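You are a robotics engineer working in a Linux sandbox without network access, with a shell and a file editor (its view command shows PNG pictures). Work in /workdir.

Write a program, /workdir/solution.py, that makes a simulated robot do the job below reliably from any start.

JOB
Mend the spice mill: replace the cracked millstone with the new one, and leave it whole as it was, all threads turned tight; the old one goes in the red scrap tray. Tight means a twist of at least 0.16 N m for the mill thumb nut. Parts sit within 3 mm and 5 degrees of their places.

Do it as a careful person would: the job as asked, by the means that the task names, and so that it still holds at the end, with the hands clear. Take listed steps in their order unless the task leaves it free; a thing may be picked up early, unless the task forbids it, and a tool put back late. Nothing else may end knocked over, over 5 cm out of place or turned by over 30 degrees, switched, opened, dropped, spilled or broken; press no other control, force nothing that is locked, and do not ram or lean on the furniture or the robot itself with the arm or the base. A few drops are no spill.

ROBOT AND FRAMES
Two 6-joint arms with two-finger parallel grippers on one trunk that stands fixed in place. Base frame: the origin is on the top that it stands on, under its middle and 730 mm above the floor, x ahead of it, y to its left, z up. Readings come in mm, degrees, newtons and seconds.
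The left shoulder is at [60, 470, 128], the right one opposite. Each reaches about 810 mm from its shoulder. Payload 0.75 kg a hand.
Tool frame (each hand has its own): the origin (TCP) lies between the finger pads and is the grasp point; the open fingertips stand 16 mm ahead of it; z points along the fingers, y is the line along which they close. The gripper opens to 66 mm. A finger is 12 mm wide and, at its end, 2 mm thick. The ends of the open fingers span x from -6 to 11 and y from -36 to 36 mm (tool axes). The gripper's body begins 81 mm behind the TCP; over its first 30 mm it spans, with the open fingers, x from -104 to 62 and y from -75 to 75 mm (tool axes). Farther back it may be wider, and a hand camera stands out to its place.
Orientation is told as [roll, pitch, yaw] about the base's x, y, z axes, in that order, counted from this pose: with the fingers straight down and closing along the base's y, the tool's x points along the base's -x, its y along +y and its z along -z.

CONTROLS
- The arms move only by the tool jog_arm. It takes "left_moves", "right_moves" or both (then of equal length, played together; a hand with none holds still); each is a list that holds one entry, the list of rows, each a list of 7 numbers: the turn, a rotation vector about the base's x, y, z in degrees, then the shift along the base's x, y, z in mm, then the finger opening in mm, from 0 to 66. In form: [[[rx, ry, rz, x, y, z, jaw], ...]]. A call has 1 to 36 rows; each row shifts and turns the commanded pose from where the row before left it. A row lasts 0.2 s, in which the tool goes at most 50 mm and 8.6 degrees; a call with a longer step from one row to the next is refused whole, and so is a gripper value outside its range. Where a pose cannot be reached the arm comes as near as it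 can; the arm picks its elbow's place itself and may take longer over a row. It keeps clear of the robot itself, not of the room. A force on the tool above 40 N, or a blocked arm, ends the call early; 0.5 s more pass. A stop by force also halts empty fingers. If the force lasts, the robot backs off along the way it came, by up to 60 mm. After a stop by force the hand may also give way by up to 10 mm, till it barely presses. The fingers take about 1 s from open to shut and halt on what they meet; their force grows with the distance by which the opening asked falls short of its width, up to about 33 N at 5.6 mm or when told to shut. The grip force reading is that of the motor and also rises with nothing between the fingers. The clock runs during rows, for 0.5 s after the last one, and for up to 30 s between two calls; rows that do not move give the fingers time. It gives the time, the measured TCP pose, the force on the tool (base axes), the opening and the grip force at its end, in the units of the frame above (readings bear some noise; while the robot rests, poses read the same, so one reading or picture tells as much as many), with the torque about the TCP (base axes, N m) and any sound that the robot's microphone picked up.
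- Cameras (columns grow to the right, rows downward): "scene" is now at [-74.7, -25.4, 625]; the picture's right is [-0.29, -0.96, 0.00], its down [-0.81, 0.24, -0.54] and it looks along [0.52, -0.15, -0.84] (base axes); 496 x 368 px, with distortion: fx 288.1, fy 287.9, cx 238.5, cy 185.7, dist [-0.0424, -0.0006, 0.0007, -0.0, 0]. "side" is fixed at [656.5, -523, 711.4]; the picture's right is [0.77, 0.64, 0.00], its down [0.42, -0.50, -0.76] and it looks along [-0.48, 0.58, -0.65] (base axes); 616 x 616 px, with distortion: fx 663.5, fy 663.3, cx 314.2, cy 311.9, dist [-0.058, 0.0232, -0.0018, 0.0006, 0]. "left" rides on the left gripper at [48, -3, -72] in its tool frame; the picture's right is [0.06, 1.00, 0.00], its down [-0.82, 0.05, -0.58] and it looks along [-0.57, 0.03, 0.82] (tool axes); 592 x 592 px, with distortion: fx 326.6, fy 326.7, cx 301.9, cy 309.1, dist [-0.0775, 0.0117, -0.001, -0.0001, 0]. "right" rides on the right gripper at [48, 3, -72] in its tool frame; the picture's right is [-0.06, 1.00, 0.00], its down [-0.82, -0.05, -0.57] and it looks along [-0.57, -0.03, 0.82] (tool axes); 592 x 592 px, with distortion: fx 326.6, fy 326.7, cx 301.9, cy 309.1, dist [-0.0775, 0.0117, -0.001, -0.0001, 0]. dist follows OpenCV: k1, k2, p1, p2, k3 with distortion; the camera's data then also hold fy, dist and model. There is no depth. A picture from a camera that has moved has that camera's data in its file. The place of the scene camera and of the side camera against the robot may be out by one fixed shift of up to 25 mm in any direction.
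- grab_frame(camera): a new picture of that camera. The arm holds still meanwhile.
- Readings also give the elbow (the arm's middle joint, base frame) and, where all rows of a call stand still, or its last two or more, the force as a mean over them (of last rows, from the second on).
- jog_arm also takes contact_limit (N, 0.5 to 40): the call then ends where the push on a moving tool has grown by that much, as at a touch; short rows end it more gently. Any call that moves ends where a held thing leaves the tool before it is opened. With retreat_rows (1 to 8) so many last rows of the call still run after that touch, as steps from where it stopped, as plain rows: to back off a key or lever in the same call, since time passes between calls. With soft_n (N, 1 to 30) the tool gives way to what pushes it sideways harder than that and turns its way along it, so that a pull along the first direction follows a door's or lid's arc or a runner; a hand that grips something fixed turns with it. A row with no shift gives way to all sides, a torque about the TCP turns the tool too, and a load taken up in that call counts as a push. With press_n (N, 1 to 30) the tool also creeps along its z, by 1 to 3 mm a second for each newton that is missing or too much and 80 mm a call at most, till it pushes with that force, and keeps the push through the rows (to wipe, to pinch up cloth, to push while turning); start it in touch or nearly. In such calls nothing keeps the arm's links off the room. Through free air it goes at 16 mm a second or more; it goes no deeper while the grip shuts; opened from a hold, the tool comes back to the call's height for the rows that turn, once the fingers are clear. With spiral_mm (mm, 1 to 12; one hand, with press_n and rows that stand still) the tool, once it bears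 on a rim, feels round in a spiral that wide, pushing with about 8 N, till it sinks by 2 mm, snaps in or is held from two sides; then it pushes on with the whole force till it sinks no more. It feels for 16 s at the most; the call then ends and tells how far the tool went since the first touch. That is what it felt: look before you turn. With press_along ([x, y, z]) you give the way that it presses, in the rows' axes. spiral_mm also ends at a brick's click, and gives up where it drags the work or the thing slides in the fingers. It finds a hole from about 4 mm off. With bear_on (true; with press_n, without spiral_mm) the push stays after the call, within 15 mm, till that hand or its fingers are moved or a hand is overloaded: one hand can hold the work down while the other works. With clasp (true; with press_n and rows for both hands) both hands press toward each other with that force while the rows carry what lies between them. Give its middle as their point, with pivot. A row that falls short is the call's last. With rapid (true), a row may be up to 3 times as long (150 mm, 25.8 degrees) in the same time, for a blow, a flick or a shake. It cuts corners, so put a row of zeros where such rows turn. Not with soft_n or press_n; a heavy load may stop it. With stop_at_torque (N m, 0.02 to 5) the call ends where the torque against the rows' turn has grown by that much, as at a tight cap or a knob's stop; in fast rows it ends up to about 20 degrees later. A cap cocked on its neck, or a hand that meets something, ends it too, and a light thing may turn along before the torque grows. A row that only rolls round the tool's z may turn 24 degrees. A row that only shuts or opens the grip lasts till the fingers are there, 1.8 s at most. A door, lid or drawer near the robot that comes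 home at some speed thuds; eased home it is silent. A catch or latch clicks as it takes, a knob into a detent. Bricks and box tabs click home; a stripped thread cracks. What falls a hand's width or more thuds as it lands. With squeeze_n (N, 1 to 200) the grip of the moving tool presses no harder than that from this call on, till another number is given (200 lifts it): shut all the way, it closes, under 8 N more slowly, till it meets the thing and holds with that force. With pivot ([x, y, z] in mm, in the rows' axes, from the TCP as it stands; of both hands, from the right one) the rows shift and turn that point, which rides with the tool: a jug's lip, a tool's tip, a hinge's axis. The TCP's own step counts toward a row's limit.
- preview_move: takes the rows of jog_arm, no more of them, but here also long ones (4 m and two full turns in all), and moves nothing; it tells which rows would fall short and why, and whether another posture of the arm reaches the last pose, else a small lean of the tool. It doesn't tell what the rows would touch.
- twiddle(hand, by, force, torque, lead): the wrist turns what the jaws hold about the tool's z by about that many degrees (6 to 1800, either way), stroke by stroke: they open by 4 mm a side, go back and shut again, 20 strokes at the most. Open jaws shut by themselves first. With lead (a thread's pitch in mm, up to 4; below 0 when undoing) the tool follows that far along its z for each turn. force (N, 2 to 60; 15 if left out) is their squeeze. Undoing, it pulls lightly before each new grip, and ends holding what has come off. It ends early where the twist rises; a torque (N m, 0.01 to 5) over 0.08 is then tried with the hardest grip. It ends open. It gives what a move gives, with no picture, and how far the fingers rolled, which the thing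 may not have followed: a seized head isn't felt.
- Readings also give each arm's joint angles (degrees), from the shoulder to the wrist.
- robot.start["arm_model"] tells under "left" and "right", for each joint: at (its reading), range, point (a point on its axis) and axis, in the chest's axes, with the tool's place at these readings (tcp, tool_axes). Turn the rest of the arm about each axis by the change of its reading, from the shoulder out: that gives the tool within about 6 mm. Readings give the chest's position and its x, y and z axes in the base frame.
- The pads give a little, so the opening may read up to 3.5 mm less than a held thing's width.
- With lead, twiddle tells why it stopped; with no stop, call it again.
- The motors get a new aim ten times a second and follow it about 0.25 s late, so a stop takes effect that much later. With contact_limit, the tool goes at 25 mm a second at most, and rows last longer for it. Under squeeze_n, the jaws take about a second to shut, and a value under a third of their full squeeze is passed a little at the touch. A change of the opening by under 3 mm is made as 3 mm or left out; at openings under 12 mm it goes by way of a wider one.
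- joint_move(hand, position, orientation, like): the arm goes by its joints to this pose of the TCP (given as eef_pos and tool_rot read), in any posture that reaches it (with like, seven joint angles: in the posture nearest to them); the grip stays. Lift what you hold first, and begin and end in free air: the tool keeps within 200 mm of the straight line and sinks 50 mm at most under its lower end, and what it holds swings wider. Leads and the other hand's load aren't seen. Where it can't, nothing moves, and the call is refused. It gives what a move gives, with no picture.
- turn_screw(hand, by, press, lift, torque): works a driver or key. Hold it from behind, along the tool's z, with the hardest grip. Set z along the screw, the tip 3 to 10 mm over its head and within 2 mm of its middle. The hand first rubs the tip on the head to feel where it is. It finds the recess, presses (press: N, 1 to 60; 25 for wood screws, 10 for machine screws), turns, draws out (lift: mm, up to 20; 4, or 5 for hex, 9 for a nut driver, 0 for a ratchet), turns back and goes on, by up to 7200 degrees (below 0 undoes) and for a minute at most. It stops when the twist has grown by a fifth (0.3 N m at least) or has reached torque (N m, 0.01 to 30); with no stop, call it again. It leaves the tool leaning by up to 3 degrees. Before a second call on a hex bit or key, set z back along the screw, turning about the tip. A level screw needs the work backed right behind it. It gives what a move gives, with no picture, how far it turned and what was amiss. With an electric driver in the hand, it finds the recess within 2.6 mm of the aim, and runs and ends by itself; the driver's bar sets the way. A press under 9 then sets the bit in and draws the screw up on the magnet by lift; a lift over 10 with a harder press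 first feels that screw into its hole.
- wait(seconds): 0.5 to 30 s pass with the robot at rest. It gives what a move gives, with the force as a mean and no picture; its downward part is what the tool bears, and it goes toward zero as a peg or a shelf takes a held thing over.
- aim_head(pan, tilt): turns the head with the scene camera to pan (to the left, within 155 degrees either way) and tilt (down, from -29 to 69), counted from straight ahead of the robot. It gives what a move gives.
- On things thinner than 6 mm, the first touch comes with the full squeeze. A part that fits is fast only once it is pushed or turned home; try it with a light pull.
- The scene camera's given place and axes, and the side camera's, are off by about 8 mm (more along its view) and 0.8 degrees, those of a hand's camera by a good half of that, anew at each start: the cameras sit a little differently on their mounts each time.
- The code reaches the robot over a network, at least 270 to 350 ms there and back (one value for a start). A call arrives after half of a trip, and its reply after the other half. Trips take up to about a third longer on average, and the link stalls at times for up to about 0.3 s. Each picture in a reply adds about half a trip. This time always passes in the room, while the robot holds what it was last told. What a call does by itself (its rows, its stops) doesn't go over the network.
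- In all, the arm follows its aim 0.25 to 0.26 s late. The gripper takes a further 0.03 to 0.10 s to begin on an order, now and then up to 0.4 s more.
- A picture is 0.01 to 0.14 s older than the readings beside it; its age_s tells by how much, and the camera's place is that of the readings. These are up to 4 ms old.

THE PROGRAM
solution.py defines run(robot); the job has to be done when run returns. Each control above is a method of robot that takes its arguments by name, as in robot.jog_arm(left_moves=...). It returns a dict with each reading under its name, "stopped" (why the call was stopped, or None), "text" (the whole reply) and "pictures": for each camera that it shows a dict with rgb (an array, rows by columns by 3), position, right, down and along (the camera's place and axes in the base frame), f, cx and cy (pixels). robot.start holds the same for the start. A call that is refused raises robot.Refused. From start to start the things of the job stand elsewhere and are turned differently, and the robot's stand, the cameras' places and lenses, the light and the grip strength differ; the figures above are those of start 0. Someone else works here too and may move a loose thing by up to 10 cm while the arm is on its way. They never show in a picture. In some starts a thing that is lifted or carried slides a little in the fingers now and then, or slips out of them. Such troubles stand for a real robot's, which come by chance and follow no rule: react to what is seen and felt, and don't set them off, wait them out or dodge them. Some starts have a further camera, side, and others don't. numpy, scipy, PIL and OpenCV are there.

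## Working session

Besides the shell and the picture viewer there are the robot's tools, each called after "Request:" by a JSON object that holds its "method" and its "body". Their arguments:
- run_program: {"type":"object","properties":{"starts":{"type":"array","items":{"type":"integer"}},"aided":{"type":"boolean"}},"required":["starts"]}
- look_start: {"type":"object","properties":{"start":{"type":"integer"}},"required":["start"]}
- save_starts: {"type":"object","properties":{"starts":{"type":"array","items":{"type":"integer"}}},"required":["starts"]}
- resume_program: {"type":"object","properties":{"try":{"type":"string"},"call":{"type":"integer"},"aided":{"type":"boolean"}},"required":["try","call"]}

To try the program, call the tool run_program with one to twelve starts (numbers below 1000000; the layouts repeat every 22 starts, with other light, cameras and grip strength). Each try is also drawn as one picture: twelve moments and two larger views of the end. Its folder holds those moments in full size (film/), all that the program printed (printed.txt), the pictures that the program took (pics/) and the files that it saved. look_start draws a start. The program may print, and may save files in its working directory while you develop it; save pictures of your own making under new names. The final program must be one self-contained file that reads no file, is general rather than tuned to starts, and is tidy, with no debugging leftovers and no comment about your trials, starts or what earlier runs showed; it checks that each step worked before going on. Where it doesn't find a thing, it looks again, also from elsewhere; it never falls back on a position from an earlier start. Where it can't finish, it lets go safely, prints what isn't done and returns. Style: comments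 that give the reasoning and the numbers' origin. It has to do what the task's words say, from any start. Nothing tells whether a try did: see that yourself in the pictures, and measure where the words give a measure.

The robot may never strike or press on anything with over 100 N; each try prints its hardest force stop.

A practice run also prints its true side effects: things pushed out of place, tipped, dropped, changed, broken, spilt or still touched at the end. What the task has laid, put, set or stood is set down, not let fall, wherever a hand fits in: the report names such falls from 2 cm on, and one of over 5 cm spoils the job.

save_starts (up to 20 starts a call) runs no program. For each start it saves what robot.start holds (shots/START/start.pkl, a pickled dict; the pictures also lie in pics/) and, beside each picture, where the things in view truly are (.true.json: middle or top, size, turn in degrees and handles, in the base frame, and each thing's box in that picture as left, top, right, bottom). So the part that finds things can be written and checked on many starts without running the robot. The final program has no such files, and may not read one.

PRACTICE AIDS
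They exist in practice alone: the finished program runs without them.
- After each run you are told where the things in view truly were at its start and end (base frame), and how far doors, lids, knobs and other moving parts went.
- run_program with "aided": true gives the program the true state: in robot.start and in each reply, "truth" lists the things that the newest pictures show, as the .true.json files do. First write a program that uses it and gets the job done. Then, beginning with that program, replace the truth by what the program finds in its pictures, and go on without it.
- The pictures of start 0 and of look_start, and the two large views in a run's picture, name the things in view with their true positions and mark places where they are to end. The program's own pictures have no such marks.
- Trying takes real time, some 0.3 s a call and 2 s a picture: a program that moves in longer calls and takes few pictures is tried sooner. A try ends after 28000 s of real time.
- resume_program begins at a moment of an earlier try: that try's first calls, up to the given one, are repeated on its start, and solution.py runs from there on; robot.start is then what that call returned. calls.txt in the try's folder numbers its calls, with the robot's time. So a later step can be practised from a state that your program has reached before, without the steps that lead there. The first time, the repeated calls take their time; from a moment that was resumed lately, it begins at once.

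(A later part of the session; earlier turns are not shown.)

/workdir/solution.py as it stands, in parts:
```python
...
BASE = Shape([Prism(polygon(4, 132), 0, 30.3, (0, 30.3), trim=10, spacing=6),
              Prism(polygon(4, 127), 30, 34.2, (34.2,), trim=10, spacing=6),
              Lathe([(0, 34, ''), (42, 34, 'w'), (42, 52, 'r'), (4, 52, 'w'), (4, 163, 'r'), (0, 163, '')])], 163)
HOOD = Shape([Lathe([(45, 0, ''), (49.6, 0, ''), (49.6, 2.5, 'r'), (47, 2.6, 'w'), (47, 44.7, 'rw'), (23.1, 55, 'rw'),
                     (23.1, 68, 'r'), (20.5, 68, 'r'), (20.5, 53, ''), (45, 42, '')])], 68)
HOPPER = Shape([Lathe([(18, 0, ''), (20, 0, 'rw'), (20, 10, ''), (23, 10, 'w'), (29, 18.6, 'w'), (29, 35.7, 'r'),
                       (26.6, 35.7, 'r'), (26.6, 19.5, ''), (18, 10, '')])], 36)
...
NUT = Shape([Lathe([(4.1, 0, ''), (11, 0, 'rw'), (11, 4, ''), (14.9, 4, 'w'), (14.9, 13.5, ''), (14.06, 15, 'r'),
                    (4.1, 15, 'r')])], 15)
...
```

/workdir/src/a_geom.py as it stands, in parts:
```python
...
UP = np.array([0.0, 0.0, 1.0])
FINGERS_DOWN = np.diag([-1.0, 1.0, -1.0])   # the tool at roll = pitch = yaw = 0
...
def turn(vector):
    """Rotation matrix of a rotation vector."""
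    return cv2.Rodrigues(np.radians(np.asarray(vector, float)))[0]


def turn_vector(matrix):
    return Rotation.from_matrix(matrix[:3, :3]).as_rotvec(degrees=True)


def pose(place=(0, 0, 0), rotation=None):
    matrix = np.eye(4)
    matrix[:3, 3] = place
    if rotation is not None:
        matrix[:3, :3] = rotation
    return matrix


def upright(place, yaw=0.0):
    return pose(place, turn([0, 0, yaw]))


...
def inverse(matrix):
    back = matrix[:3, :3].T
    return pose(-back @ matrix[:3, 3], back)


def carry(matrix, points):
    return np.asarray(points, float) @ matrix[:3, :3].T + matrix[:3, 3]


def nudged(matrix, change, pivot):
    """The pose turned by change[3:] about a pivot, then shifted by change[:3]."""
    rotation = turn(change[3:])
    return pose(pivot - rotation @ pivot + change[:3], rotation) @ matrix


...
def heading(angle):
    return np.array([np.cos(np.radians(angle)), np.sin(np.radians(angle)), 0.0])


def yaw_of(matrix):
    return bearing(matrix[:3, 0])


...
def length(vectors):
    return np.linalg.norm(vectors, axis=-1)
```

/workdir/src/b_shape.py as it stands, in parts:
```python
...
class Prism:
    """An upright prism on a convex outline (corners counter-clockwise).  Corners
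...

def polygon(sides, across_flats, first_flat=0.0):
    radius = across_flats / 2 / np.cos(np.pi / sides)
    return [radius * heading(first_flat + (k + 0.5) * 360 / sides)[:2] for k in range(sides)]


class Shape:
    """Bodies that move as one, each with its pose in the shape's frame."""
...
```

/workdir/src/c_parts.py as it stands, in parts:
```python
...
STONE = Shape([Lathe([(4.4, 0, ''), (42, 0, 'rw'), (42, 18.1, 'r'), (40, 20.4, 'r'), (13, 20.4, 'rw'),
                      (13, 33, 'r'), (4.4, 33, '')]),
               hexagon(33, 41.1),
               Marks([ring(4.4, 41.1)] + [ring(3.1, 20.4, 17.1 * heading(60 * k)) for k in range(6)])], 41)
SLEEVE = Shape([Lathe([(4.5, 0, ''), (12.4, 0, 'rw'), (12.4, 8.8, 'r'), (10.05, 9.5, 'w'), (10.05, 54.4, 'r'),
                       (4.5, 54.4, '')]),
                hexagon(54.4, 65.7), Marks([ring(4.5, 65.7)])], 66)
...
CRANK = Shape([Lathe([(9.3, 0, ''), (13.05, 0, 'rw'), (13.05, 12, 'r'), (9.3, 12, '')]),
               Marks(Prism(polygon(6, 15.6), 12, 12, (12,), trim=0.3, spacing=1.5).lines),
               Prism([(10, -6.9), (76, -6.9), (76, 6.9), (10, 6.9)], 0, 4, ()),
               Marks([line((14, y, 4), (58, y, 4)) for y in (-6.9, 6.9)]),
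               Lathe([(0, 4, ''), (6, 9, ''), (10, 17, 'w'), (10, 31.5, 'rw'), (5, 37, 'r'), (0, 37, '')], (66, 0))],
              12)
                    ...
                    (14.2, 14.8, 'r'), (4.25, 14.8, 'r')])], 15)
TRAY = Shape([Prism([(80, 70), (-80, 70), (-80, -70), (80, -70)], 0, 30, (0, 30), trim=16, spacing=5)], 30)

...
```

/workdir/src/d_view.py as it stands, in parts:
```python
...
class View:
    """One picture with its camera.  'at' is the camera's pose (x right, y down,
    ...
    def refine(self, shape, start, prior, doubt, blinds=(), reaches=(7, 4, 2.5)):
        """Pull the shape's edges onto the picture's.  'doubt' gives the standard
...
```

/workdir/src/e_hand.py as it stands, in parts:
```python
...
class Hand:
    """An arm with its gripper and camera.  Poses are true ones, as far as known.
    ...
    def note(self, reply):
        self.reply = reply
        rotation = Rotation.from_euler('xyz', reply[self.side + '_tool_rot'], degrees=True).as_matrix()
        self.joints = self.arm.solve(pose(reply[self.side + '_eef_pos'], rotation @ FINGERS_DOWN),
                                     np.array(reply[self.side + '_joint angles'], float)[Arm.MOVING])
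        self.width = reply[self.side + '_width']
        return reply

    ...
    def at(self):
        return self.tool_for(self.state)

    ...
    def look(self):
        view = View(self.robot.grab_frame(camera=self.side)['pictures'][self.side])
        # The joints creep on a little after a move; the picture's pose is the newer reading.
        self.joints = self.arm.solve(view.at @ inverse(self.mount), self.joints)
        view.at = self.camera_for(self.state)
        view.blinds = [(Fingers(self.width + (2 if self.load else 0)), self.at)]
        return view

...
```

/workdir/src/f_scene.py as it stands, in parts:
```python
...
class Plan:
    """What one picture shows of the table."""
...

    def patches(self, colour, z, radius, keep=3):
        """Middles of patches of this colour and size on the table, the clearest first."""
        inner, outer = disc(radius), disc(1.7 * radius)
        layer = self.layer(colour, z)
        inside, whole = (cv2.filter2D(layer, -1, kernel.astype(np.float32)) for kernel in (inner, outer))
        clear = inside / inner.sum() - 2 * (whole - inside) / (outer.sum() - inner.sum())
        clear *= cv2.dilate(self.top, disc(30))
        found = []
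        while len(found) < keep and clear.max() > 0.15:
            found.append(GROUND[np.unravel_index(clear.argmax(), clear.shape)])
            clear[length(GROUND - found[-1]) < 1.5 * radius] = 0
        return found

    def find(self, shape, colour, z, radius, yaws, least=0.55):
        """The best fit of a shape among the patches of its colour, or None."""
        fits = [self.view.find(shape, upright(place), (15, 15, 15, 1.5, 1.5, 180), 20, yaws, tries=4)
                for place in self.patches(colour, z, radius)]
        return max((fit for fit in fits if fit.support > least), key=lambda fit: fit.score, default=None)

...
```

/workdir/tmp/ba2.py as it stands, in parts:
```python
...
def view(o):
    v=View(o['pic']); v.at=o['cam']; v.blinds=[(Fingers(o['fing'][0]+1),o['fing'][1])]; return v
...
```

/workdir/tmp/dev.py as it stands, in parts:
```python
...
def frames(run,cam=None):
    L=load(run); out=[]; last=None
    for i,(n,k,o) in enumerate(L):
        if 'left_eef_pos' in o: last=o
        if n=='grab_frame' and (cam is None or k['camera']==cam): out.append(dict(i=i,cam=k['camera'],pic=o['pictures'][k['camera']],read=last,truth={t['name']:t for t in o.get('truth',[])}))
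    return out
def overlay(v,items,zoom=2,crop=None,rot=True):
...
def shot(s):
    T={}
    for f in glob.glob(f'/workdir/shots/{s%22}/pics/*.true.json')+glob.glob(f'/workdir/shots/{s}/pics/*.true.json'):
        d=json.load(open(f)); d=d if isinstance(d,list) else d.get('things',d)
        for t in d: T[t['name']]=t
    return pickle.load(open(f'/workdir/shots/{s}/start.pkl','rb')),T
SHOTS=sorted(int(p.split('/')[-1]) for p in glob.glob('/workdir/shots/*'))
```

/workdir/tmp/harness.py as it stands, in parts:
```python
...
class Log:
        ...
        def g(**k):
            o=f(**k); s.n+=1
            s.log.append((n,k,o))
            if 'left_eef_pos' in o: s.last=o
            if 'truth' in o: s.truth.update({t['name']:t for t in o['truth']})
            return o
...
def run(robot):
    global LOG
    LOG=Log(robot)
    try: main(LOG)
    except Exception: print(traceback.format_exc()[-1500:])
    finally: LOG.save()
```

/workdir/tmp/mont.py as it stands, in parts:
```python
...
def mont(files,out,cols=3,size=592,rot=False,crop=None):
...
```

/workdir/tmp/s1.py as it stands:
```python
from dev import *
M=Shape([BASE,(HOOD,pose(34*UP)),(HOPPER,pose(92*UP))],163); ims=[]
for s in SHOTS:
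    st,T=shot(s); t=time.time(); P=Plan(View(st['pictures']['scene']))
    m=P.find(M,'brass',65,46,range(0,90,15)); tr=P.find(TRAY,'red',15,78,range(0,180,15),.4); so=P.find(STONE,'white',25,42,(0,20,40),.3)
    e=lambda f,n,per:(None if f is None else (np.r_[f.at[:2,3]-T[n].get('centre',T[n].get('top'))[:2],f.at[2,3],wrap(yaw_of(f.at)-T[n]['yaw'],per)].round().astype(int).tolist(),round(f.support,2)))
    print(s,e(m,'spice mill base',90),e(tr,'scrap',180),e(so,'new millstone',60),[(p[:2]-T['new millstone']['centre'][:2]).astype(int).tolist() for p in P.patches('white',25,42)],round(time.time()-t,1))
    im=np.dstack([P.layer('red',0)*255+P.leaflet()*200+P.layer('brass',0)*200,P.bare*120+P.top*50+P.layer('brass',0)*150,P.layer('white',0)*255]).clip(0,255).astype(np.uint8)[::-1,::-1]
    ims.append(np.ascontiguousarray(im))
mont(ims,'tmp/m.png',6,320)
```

View /workdir/tmp/m.png

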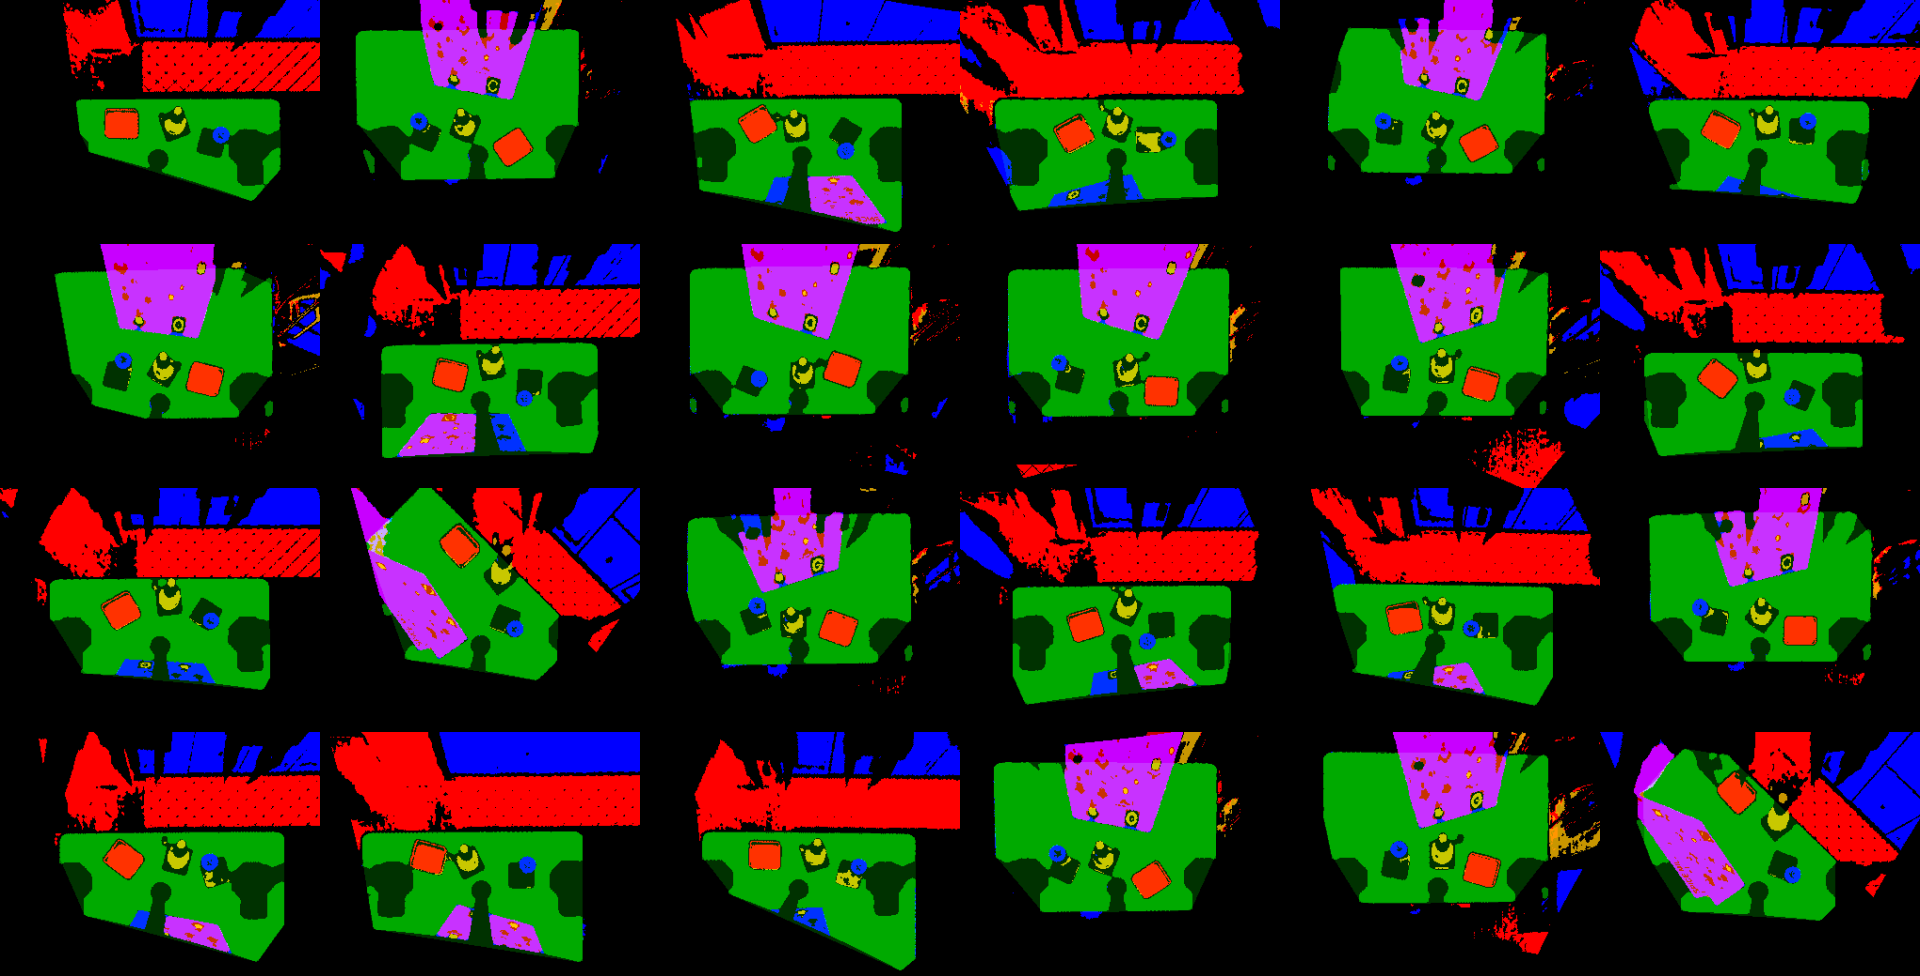

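```bash
cd /workdir; cat > tmp/s2.py <<'E'
from dev import *
M=Shape([BASE,(HOOD,pose(34*UP)),(HOPPER,pose(92*UP)),(NUT,pose(153*UP))],163); ims=[]; res={}
def tray(a,b,t,h): return Shape([Prism([(a,b),(-a,b),(-a,-b),(a,-b)],12,h,(h,),trim=16,spacing=5),Prism([(a-t,b-t),(-a+t,b-t),(-a+t,-b+t),(a-t,-b+t)],0,12,(0,),trim=16,spacing=5)],30)
for s in SHOTS:
    st,T=shot(s); P=Plan(View(st['pictures']['scene'])); c=np.array(T['spice mill base']['centre'])*[1,1,0]
    f=P.view.find(M,upright(c,T['spice mill base']['yaw']),[15,15,15,1,1,3],40); off=f.at[:3,3]-c
    print(s,round(f.support,2),[(P.patches('brass',z,r)[0]-f.at[:3,3])[:2].astype(int).tolist() for z,r in((65,46),(75,50),(85,55),(85,62))],end='; ')
    for key in ((80,70,0,30),(80,70,5,30),(80,70,9,30),(78,68,0,30),(78,68,4,30)):
        c2=np.array(T['scrap']['top'])*[1,1,0]; g=P.view.find(tray(*key),upright(c2+off,T['scrap']['yaw']),[15,15,15,1.5,1.5,3],10); res.setdefault(key,[]).append([*(g.at[:3,3]-c2-off),g.support])
    if s in(9,14,2): ims.append(overlay(P.view,[(M,f.at),(tray(80,70,5,30),upright(c2+off,T['scrap']['yaw']))],zoom=4,crop=5,rot=False))
print()
for k,v in res.items(): print(k,np.mean(v,0),np.std(v,0))
mont(ims,'tmp/m.png',3,640)
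E
python3 tmp/s2.py | sed 's/np.float64//g'
```

```text
0 0.72 [[-19, 3], [-14, -1], [-9, 3], [-9, 3]]; 1 0.8 [[-28, -9], [551, -419], [531, -414], [-13, 0]]; 2 0.83 [[-28, -3], [-23, -3], [-18, -8], [-18, -3]]; 3 0.85 [[-97, -165], [-97, -155], [-97, -140], [-97, -145]]; 4 0.78 [[-23, -1], [-13, -1], [-13, -1], [-13, -6]]; 5 0.75 [[-23, 0], [-18, 0], [-13, 0], [-8, 0]]; 6 0.79 [[-19, 2], [-9, 2], [-14, 2], [-9, 2]]; 7 0.82 [[-32, 4], [-32, 0], [-22, 4], [-17, 0]]; 8 0.71 [[-20, 0], [-15, 0], [-15, -4], [559, -329]]; 9 0.8 [[-42, -2], [-17, 2], [-17, 2], [-12, -2]]; 10 0.75 [[489, -363], [-15, 1], [-15, -3], [-10, -3]]; 11 0.78 [[-25, 0], [-40, 0], [-20, -4], [-15, -4]]; 12 0.82 [[-28, 4], [-28, 0], [-33, 0], [-18, 0]]; 13 0.79 [[-34, 4], [-34, 9], [-39, 4], [-39, 4]]; 14 0.79 [[-36, -10], [-6, 0], [-6, 0], [-6, 0]]; 15 0.85 [[-26, 5], [-26, 5], [-21, 5], [-16, 5]]; 16 0.82 [[-19, -2], [-14, -2], [-14, 2], [-9, -7]]; 17 0.78 [[-19, 0], [-14, 0], [-14, -5], [-9, -5]]; 18 0.81 [[-17, 1], [-12, 1], [-12, 1], [-7, -3]]; 19 0.8 [[-17, -7], [-17, -7], [-17, -2], [-7, -2]]; 22 0.78 [[-139, -152], [-144, -147], [-144, -147], [-19, 12]]; 23 0.73 [[-41, -11], [538, -421], [518, -416], [-11, -1]]; 32 0.76 [[-19, -2], [-19, 2], [-14, -2], [-9, 2]]; 35 0.88 [[-34, 4], [-39, 4], [-39, 9], [-44, 9]]; 
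(80, 70, 0, 30) [  6.24   0.12 -15.18   0.94] [4.13 4.68 3.9  0.05]
(80, 70, 5, 30) [ 0.22 -0.12 -5.06  0.97] [2.9  3.   6.36 0.02]
(80, 70, 9, 30) [-0.37  0.03 -4.6   0.97] [3.35 3.23 6.36 0.02]
(78, 68, 0, 30) [ 1.62  0.07 -3.55  0.96] [2.79 2.06 5.81 0.04]
(78, 68, 4, 30) [-3.54 -0.06  5.47  0.98] [3.64 4.22 5.53 0.03]
```

View /workdir/tmp/m.png

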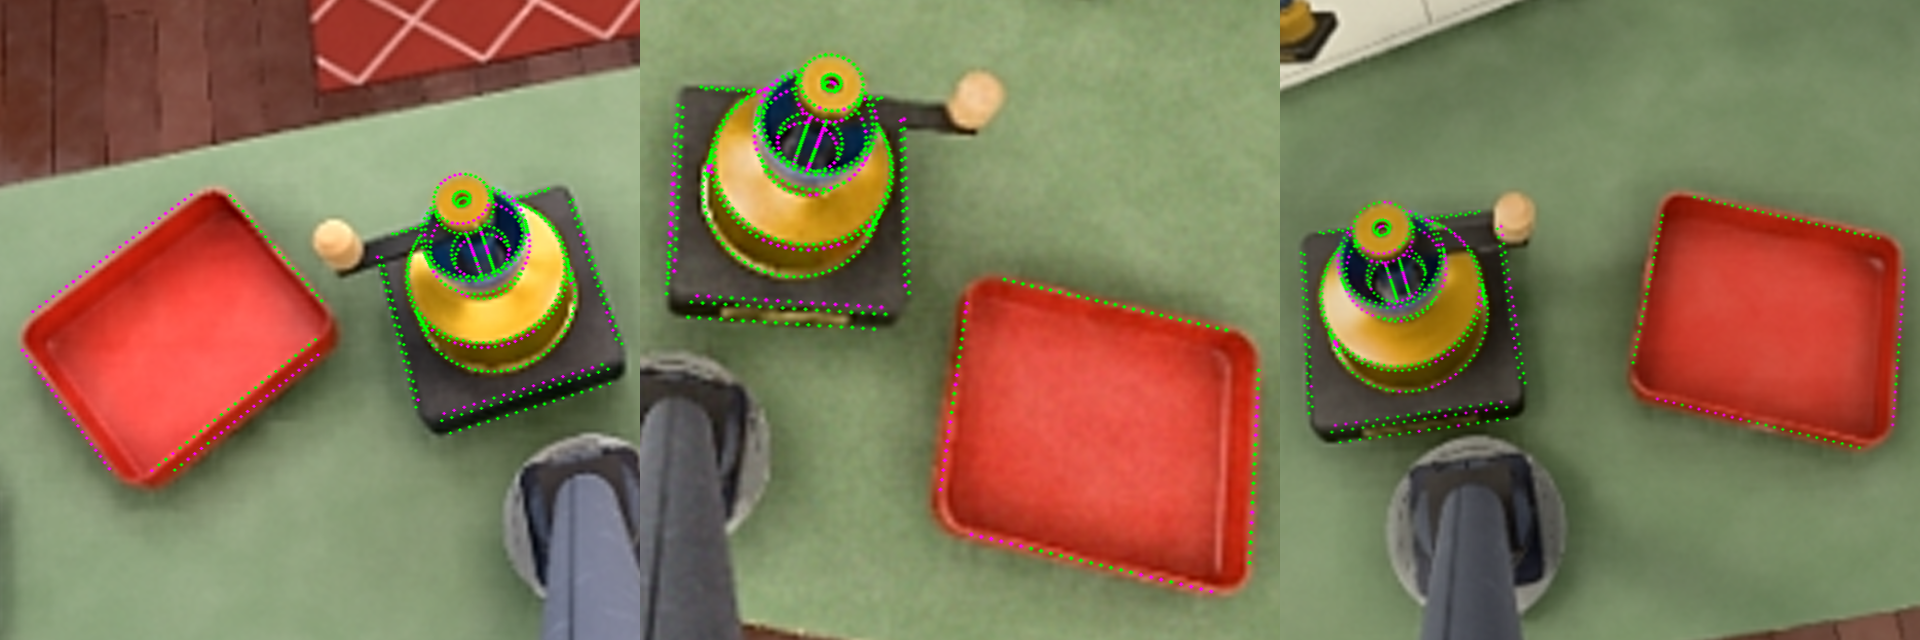

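```bash
cd /workdir; python3 - <<'E'
s=open('src/c_parts.py').read()
s=s.replace("TRAY = Shape([Prism([(80, 70), (-80, 70), (-80, -70), (80, -70)], 0, 30, (0, 30), trim=16, spacing=5)], 30)",
"""TRAY = Shape([Prism(polygon(4, 2) * [76, 66], 0, 12, (0,), trim=16, spacing=5),
              Prism(polygon(4, 2) * [79, 69], 12, 30, (30,), trim=16, spacing=5)], 30)""")
open('src/c_parts.py','w').write(s)
s=open('src/b_shape.py').read()
s=s.replace("return [radius * heading(first_flat + (k + 0.5) * 360 / sides)[:2] for k in range(sides)]","return radius * np.array([heading((k + 0.5) * 360 / sides)[:2] for k in range(sides)])").replace("def polygon(sides, across_flats, first_flat=0.0):\n","def polygon(sides, across_flats):\n    \"\"\"Corners of a regular polygon that has a flat facing along x.\"\"\"\n")
open('src/b_shape.py','w').write(s)
s=open('src/f_scene.py').read()
s=s.replace("(15, 15, 15, 1.5, 1.5, 180), 20, yaws, tries=4)","(25, 25, 15, 1.5, 1.5, 180), 40, yaws, tries=5)").replace("def patches(self, colour, z, radius, keep=3)","def patches(self, colour, z, radius, keep=4)")
open('src/f_scene.py','w').write(s)
s=open('src/d_view.py').read().rstrip('\n')
s+='''

    def settle(self, shape, fit, prior, doubt, pivot, blinds=()):
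        """Rings look much alike when a part is tilted and shifted together, so a fit
        can stick there.  Jog it about a point of the part for as long as that helps."""
        for size in (1.0, 1.0, 0.5, 0.5):
            point, before = carry(fit.at, pivot), fit
            sight = (point - self.at[:3, 3]) / length(point - self.at[:3, 3])
            jogs = np.array([[*(4 * sight), 0, 0, 0], [0, 0, 0, *(5 * self.at[:3, 0])],
                             [0, 0, 0, *(5 * np.cross(self.at[:3, 0], UP))]])
            fit = max([fit] + [self.refine(shape, nudged(fit.at, size * jog, point), prior, doubt, blinds, (10, 5, 2.5))
                               for jog in (*jogs, *-jogs)], key=lambda other: other.score)
            if fit.score < before.score + 0.01 and fit.support > 0.6:
                break
        return fit
'''
open('src/d_view.py','w').write(s)
E
sed -i "s/(HOPPER,pose(92\*UP))\],163)/(HOPPER,pose(92*UP)),(NUT,pose(153*UP))],163)/; s/'brass',65,46/'brass',70,52/" tmp/s1.py; python3 tmp/s1.py | sed 's/np.float64//g' | cut -d'[' -f1-4
cat > tmp/s3.py <<'E'
from dev import *
class Rb: pass
r=Rb(); r.start=shot(10)[0]; h=Hand(r,'right'); h.state[6:12]=[1,.93,1.8,0,-.37,.27]; ims=[]
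F={(run[:3],f['i']):f for run in('013_start10','014_start10','015_start10') for f in frames(run,'right')}
for key,S,tcp,n in ((('014',9),NUT,19.5,'mill thumb nut'),(('014',51),CRANK,13,'mill crank'),(('014',58),CRANK,13,'mill crank'),(('014',97),HOPPER,37,'mill hopper'),(('014',105),HOPPER,37,'mill hopper'),(('014',149),HOOD,73,'mill hood'),(('014',157),HOOD,73,'mill hood'),(('015',28),SLEEVE,56,'drive sleeve'),(('015',36),SLEEVE,56,'drive sleeve'),(('015',95),STONE,40,'cracked millstone'),(('015',103),STONE,40,'cracked millstone')):
    f=F[key]; h.note(f['read']); r.grab_frame=lambda camera: {'pictures':{camera:f['pic']}}; h.load=1; v=h.look(); t=time.time()
    p=h.at@pose([2,0,tcp],FINGERS_DOWN); p=p@upright([0,0,0],f['truth'][n]['yaw']-yaw_of(p)); D=(3,3,3,6,6,6)
    a=v.refine(S,p,p,D,reaches=(12,6,2.5)); b=v.settle(S,a,p,D,(tcp-11)*UP)
    g=inverse(h.at)@b.at
    print(key,n,round(a.support,2),round(b.support,2),b.count,g[:3,3],turn_vector(g[:3,:3]@FINGERS_DOWN@turn([0,0,-yaw_of(FINGERS_DOWN@g[:3,:3])]) if 0 else np.eye(3)),np.degrees(g[:2,2]),np.sqrt(np.diag(b.spread)),round(time.time()-t,1))
    ims.append(overlay(v,[(S,b.at)],crop=5))
mont(ims,'tmp/m.png',4,470)
E
python3 tmp/s3.py | sed 's/  */ /g'
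```

```text
0 ([-7, 6, 2, 0], (0.72)) ([-10, 4, 5, 1], (0.96)) ([-7, 6, 14, 0], (0.77)) 
1 ([16, 10, -7, 1], (0.81)) ([19, 8, -15, 0], (0.99)) ([15, 11, 0, 0], (0.88)) 
2 ([13, -13, -22, 0], (0.83)) ([14, -12, -30, 0], (1.0)) ([11, -8, 1, -1], (0.78)) 
3 ([-2, 16, -5, 1], (0.85)) ([-3, 13, -2, 0], (0.99)) ([4, 10, -20, 0], (0.87)) 
4 ([0, 13, -17, 0], (0.78)) ([-1, 14, -25, -1], (0.96)) ([3, 12, -10, -1], (0.83)) 
5 ([-3, 7, -8, 0], (0.76)) ([-2, 6, -10, -1], (1.0)) ([-7, 9, 4, 0], (0.78)) 
6 ([-7, -3, -2, 0], (0.78)) ([-3, -6, -11, 0], (0.95)) ([-7, 0, -8, -1], (0.86)) 
7 ([6, -3, -19, 1], (0.81)) ([-5, -11, -7, 0], (1.0)) ([7, 1, 0, -1], (0.84)) 
8 ([15, 3, -16, 0], (0.72)) ([16, 3, -20, 1], (0.99)) ([12, 1, -1, 0], (0.79)) 
9 ([5, 5, -12, 0], (0.8)) ([4, 7, -9, 1], (0.93)) ([9, 11, -17, 1], (0.83)) 
10 ([4, 11, -13, 0], (0.75)) ([1, 16, -5, 1], (0.92)) ([4, 11, -5, 3], (0.77)) 
11 ([4, 27, -14, 0], (0.78)) ([1, 26, -12, 0], (0.99)) ([4, 28, -4, 0], (0.76)) 
12 ([1, -2, -13, 0], (0.82)) ([0, -3, -11, 1], (0.97)) ([3, -3, -5, 1], (0.86)) 
13 ([8, -6, -14, 0], (0.8)) ([9, -5, -17, 0], (0.97)) ([4, -4, 5, 0], (0.79)) 
14 ([-17, 2, 0, 1], (0.79)) ([-14, 3, -1, 1], (0.85)) ([-19, 4, 7, 0], (0.86)) 
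15 ([11, -8, -15, 1], (0.84)) ([9, -11, -14, 1], (0.97)) ([10, -7, 0, -1], (0.8)) 
16 ([14, 21, -10, -1], (0.83)) ([12, 18, -1, -1], (0.97)) ([8, 24, 7, 0], (0.88)) 
17 ([-5, -3, -7, 0], (0.78)) ([-19, 5, 3, 0], (0.83)) ([1, 1, -19, 0], (0.83)) 
18 ([-13, -9, 4, 0], (0.82)) ([-15, -9, -2, 0], (0.97)) ([-14, -7, 18, 0], (0.74)) 
19 ([-1, -10, -11, 0], (0.8)) ([-3, -10, -12, 0], (0.97)) ([-1, -8, 3, 0], (0.86)) 
22 ([8, 2, -30, -1], (0.78)) ([6, -5, -21, 0], (0.98)) ([4, 4, -16, -1], (0.8)) 
23 ([13, 16, -10, 1], (0.73)) ([20, 12, -28, 0], (0.92)) ([12, 16, 2, 1], (0.81)) 
32 ([9, 10, 1, 0], (0.76)) ([12, 12, -2, 1], (0.84)) ([13, 14, -1, -1], (0.85)) 
35 ([-3, 10, -18, 0], (0.86)) ([-5, 12, -18, 0], (0.96)) ([-5, 8, 1, 0], (0.86)) 
('014', 9) mill thumb nut 0.88 0.92 72 [-0.32 0.15 20.9 ] [0. 0. 0.] [-0.91 -0.41] [0.43 0.29 0.74 1.02 1.09 5.79] 0.1
('014', 51) mill crank 0.72 0.92 170 [ 0.19 0.05 12.16] [0. 0. 0.] [-4.33 -0.55] [0.07 0.23 0.34 0.27 0.34 0.12] 0.2
('014', 58) mill crank 0.92 0.94 172 [ 0.19 0.01 12.16] [0. 0. 0.] [-4.54 -0.26] [0.07 0.23 0.34 0.27 0.35 0.12] 0.1
('014', 97) mill hopper 0.83 0.85 217 [ 1.41 0.01 36.61] [0. 0. 0.] [-0.17 0.42] [0.07 0.11 0.21 0.33 0.26 5.85] 0.1
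('014', 105) mill hopper 0.94 0.91 217 [ 1.39 0.02 36.64] [0. 0. 0.] [-0.1 0.38] [0.11 0.05 0.18 0.24 0.26 5.93] 0.3
('014', 149) mill hood 0.46 0.86 251 [-4.44 -1.25 72.2 ] [0. 0. 0.] [6.41 1.23] [0.08 0.11 0.23 0.43 0.52 5.61] 0.3
('014', 157) mill hood 0.47 0.89 251 [-4.34 -1.16 72.05] [0. 0. 0.] [6.39 1.12] [0.26 0.07 0.49 0.46 0.17 3.54] 0.3
('015', 28) drive sleeve 0.7 0.88 185 [-5.22 -0.3 54.55] [0. 0. 0.] [8.53 0.36] [0.08 0.13 0.35 0.21 0.15 0.7 ] 0.2
('015', 36) drive sleeve 0.89 0.89 185 [-5.06 -0.32 54.64] [0. 0. 0.] [8.34 0.35] [0.17 0.07 0.33 0.18 0.21 0.69] 0.1
('015', 95) cracked millstone 0.88 0.89 302 [ 1.32 0.04 40.93] [0. 0. 0.] [-0.2 0.02] [0.05 0.05 0.12 0.17 0.18 0.33] 0.2
('015', 103) cracked millstone 0.86 0.86 303 [ 1.29 0. 40.73] [0. 0. 0.] [-0. 0.1] [0.05 0.05 0.12 0.15 0.18 0.33] 0.2
```

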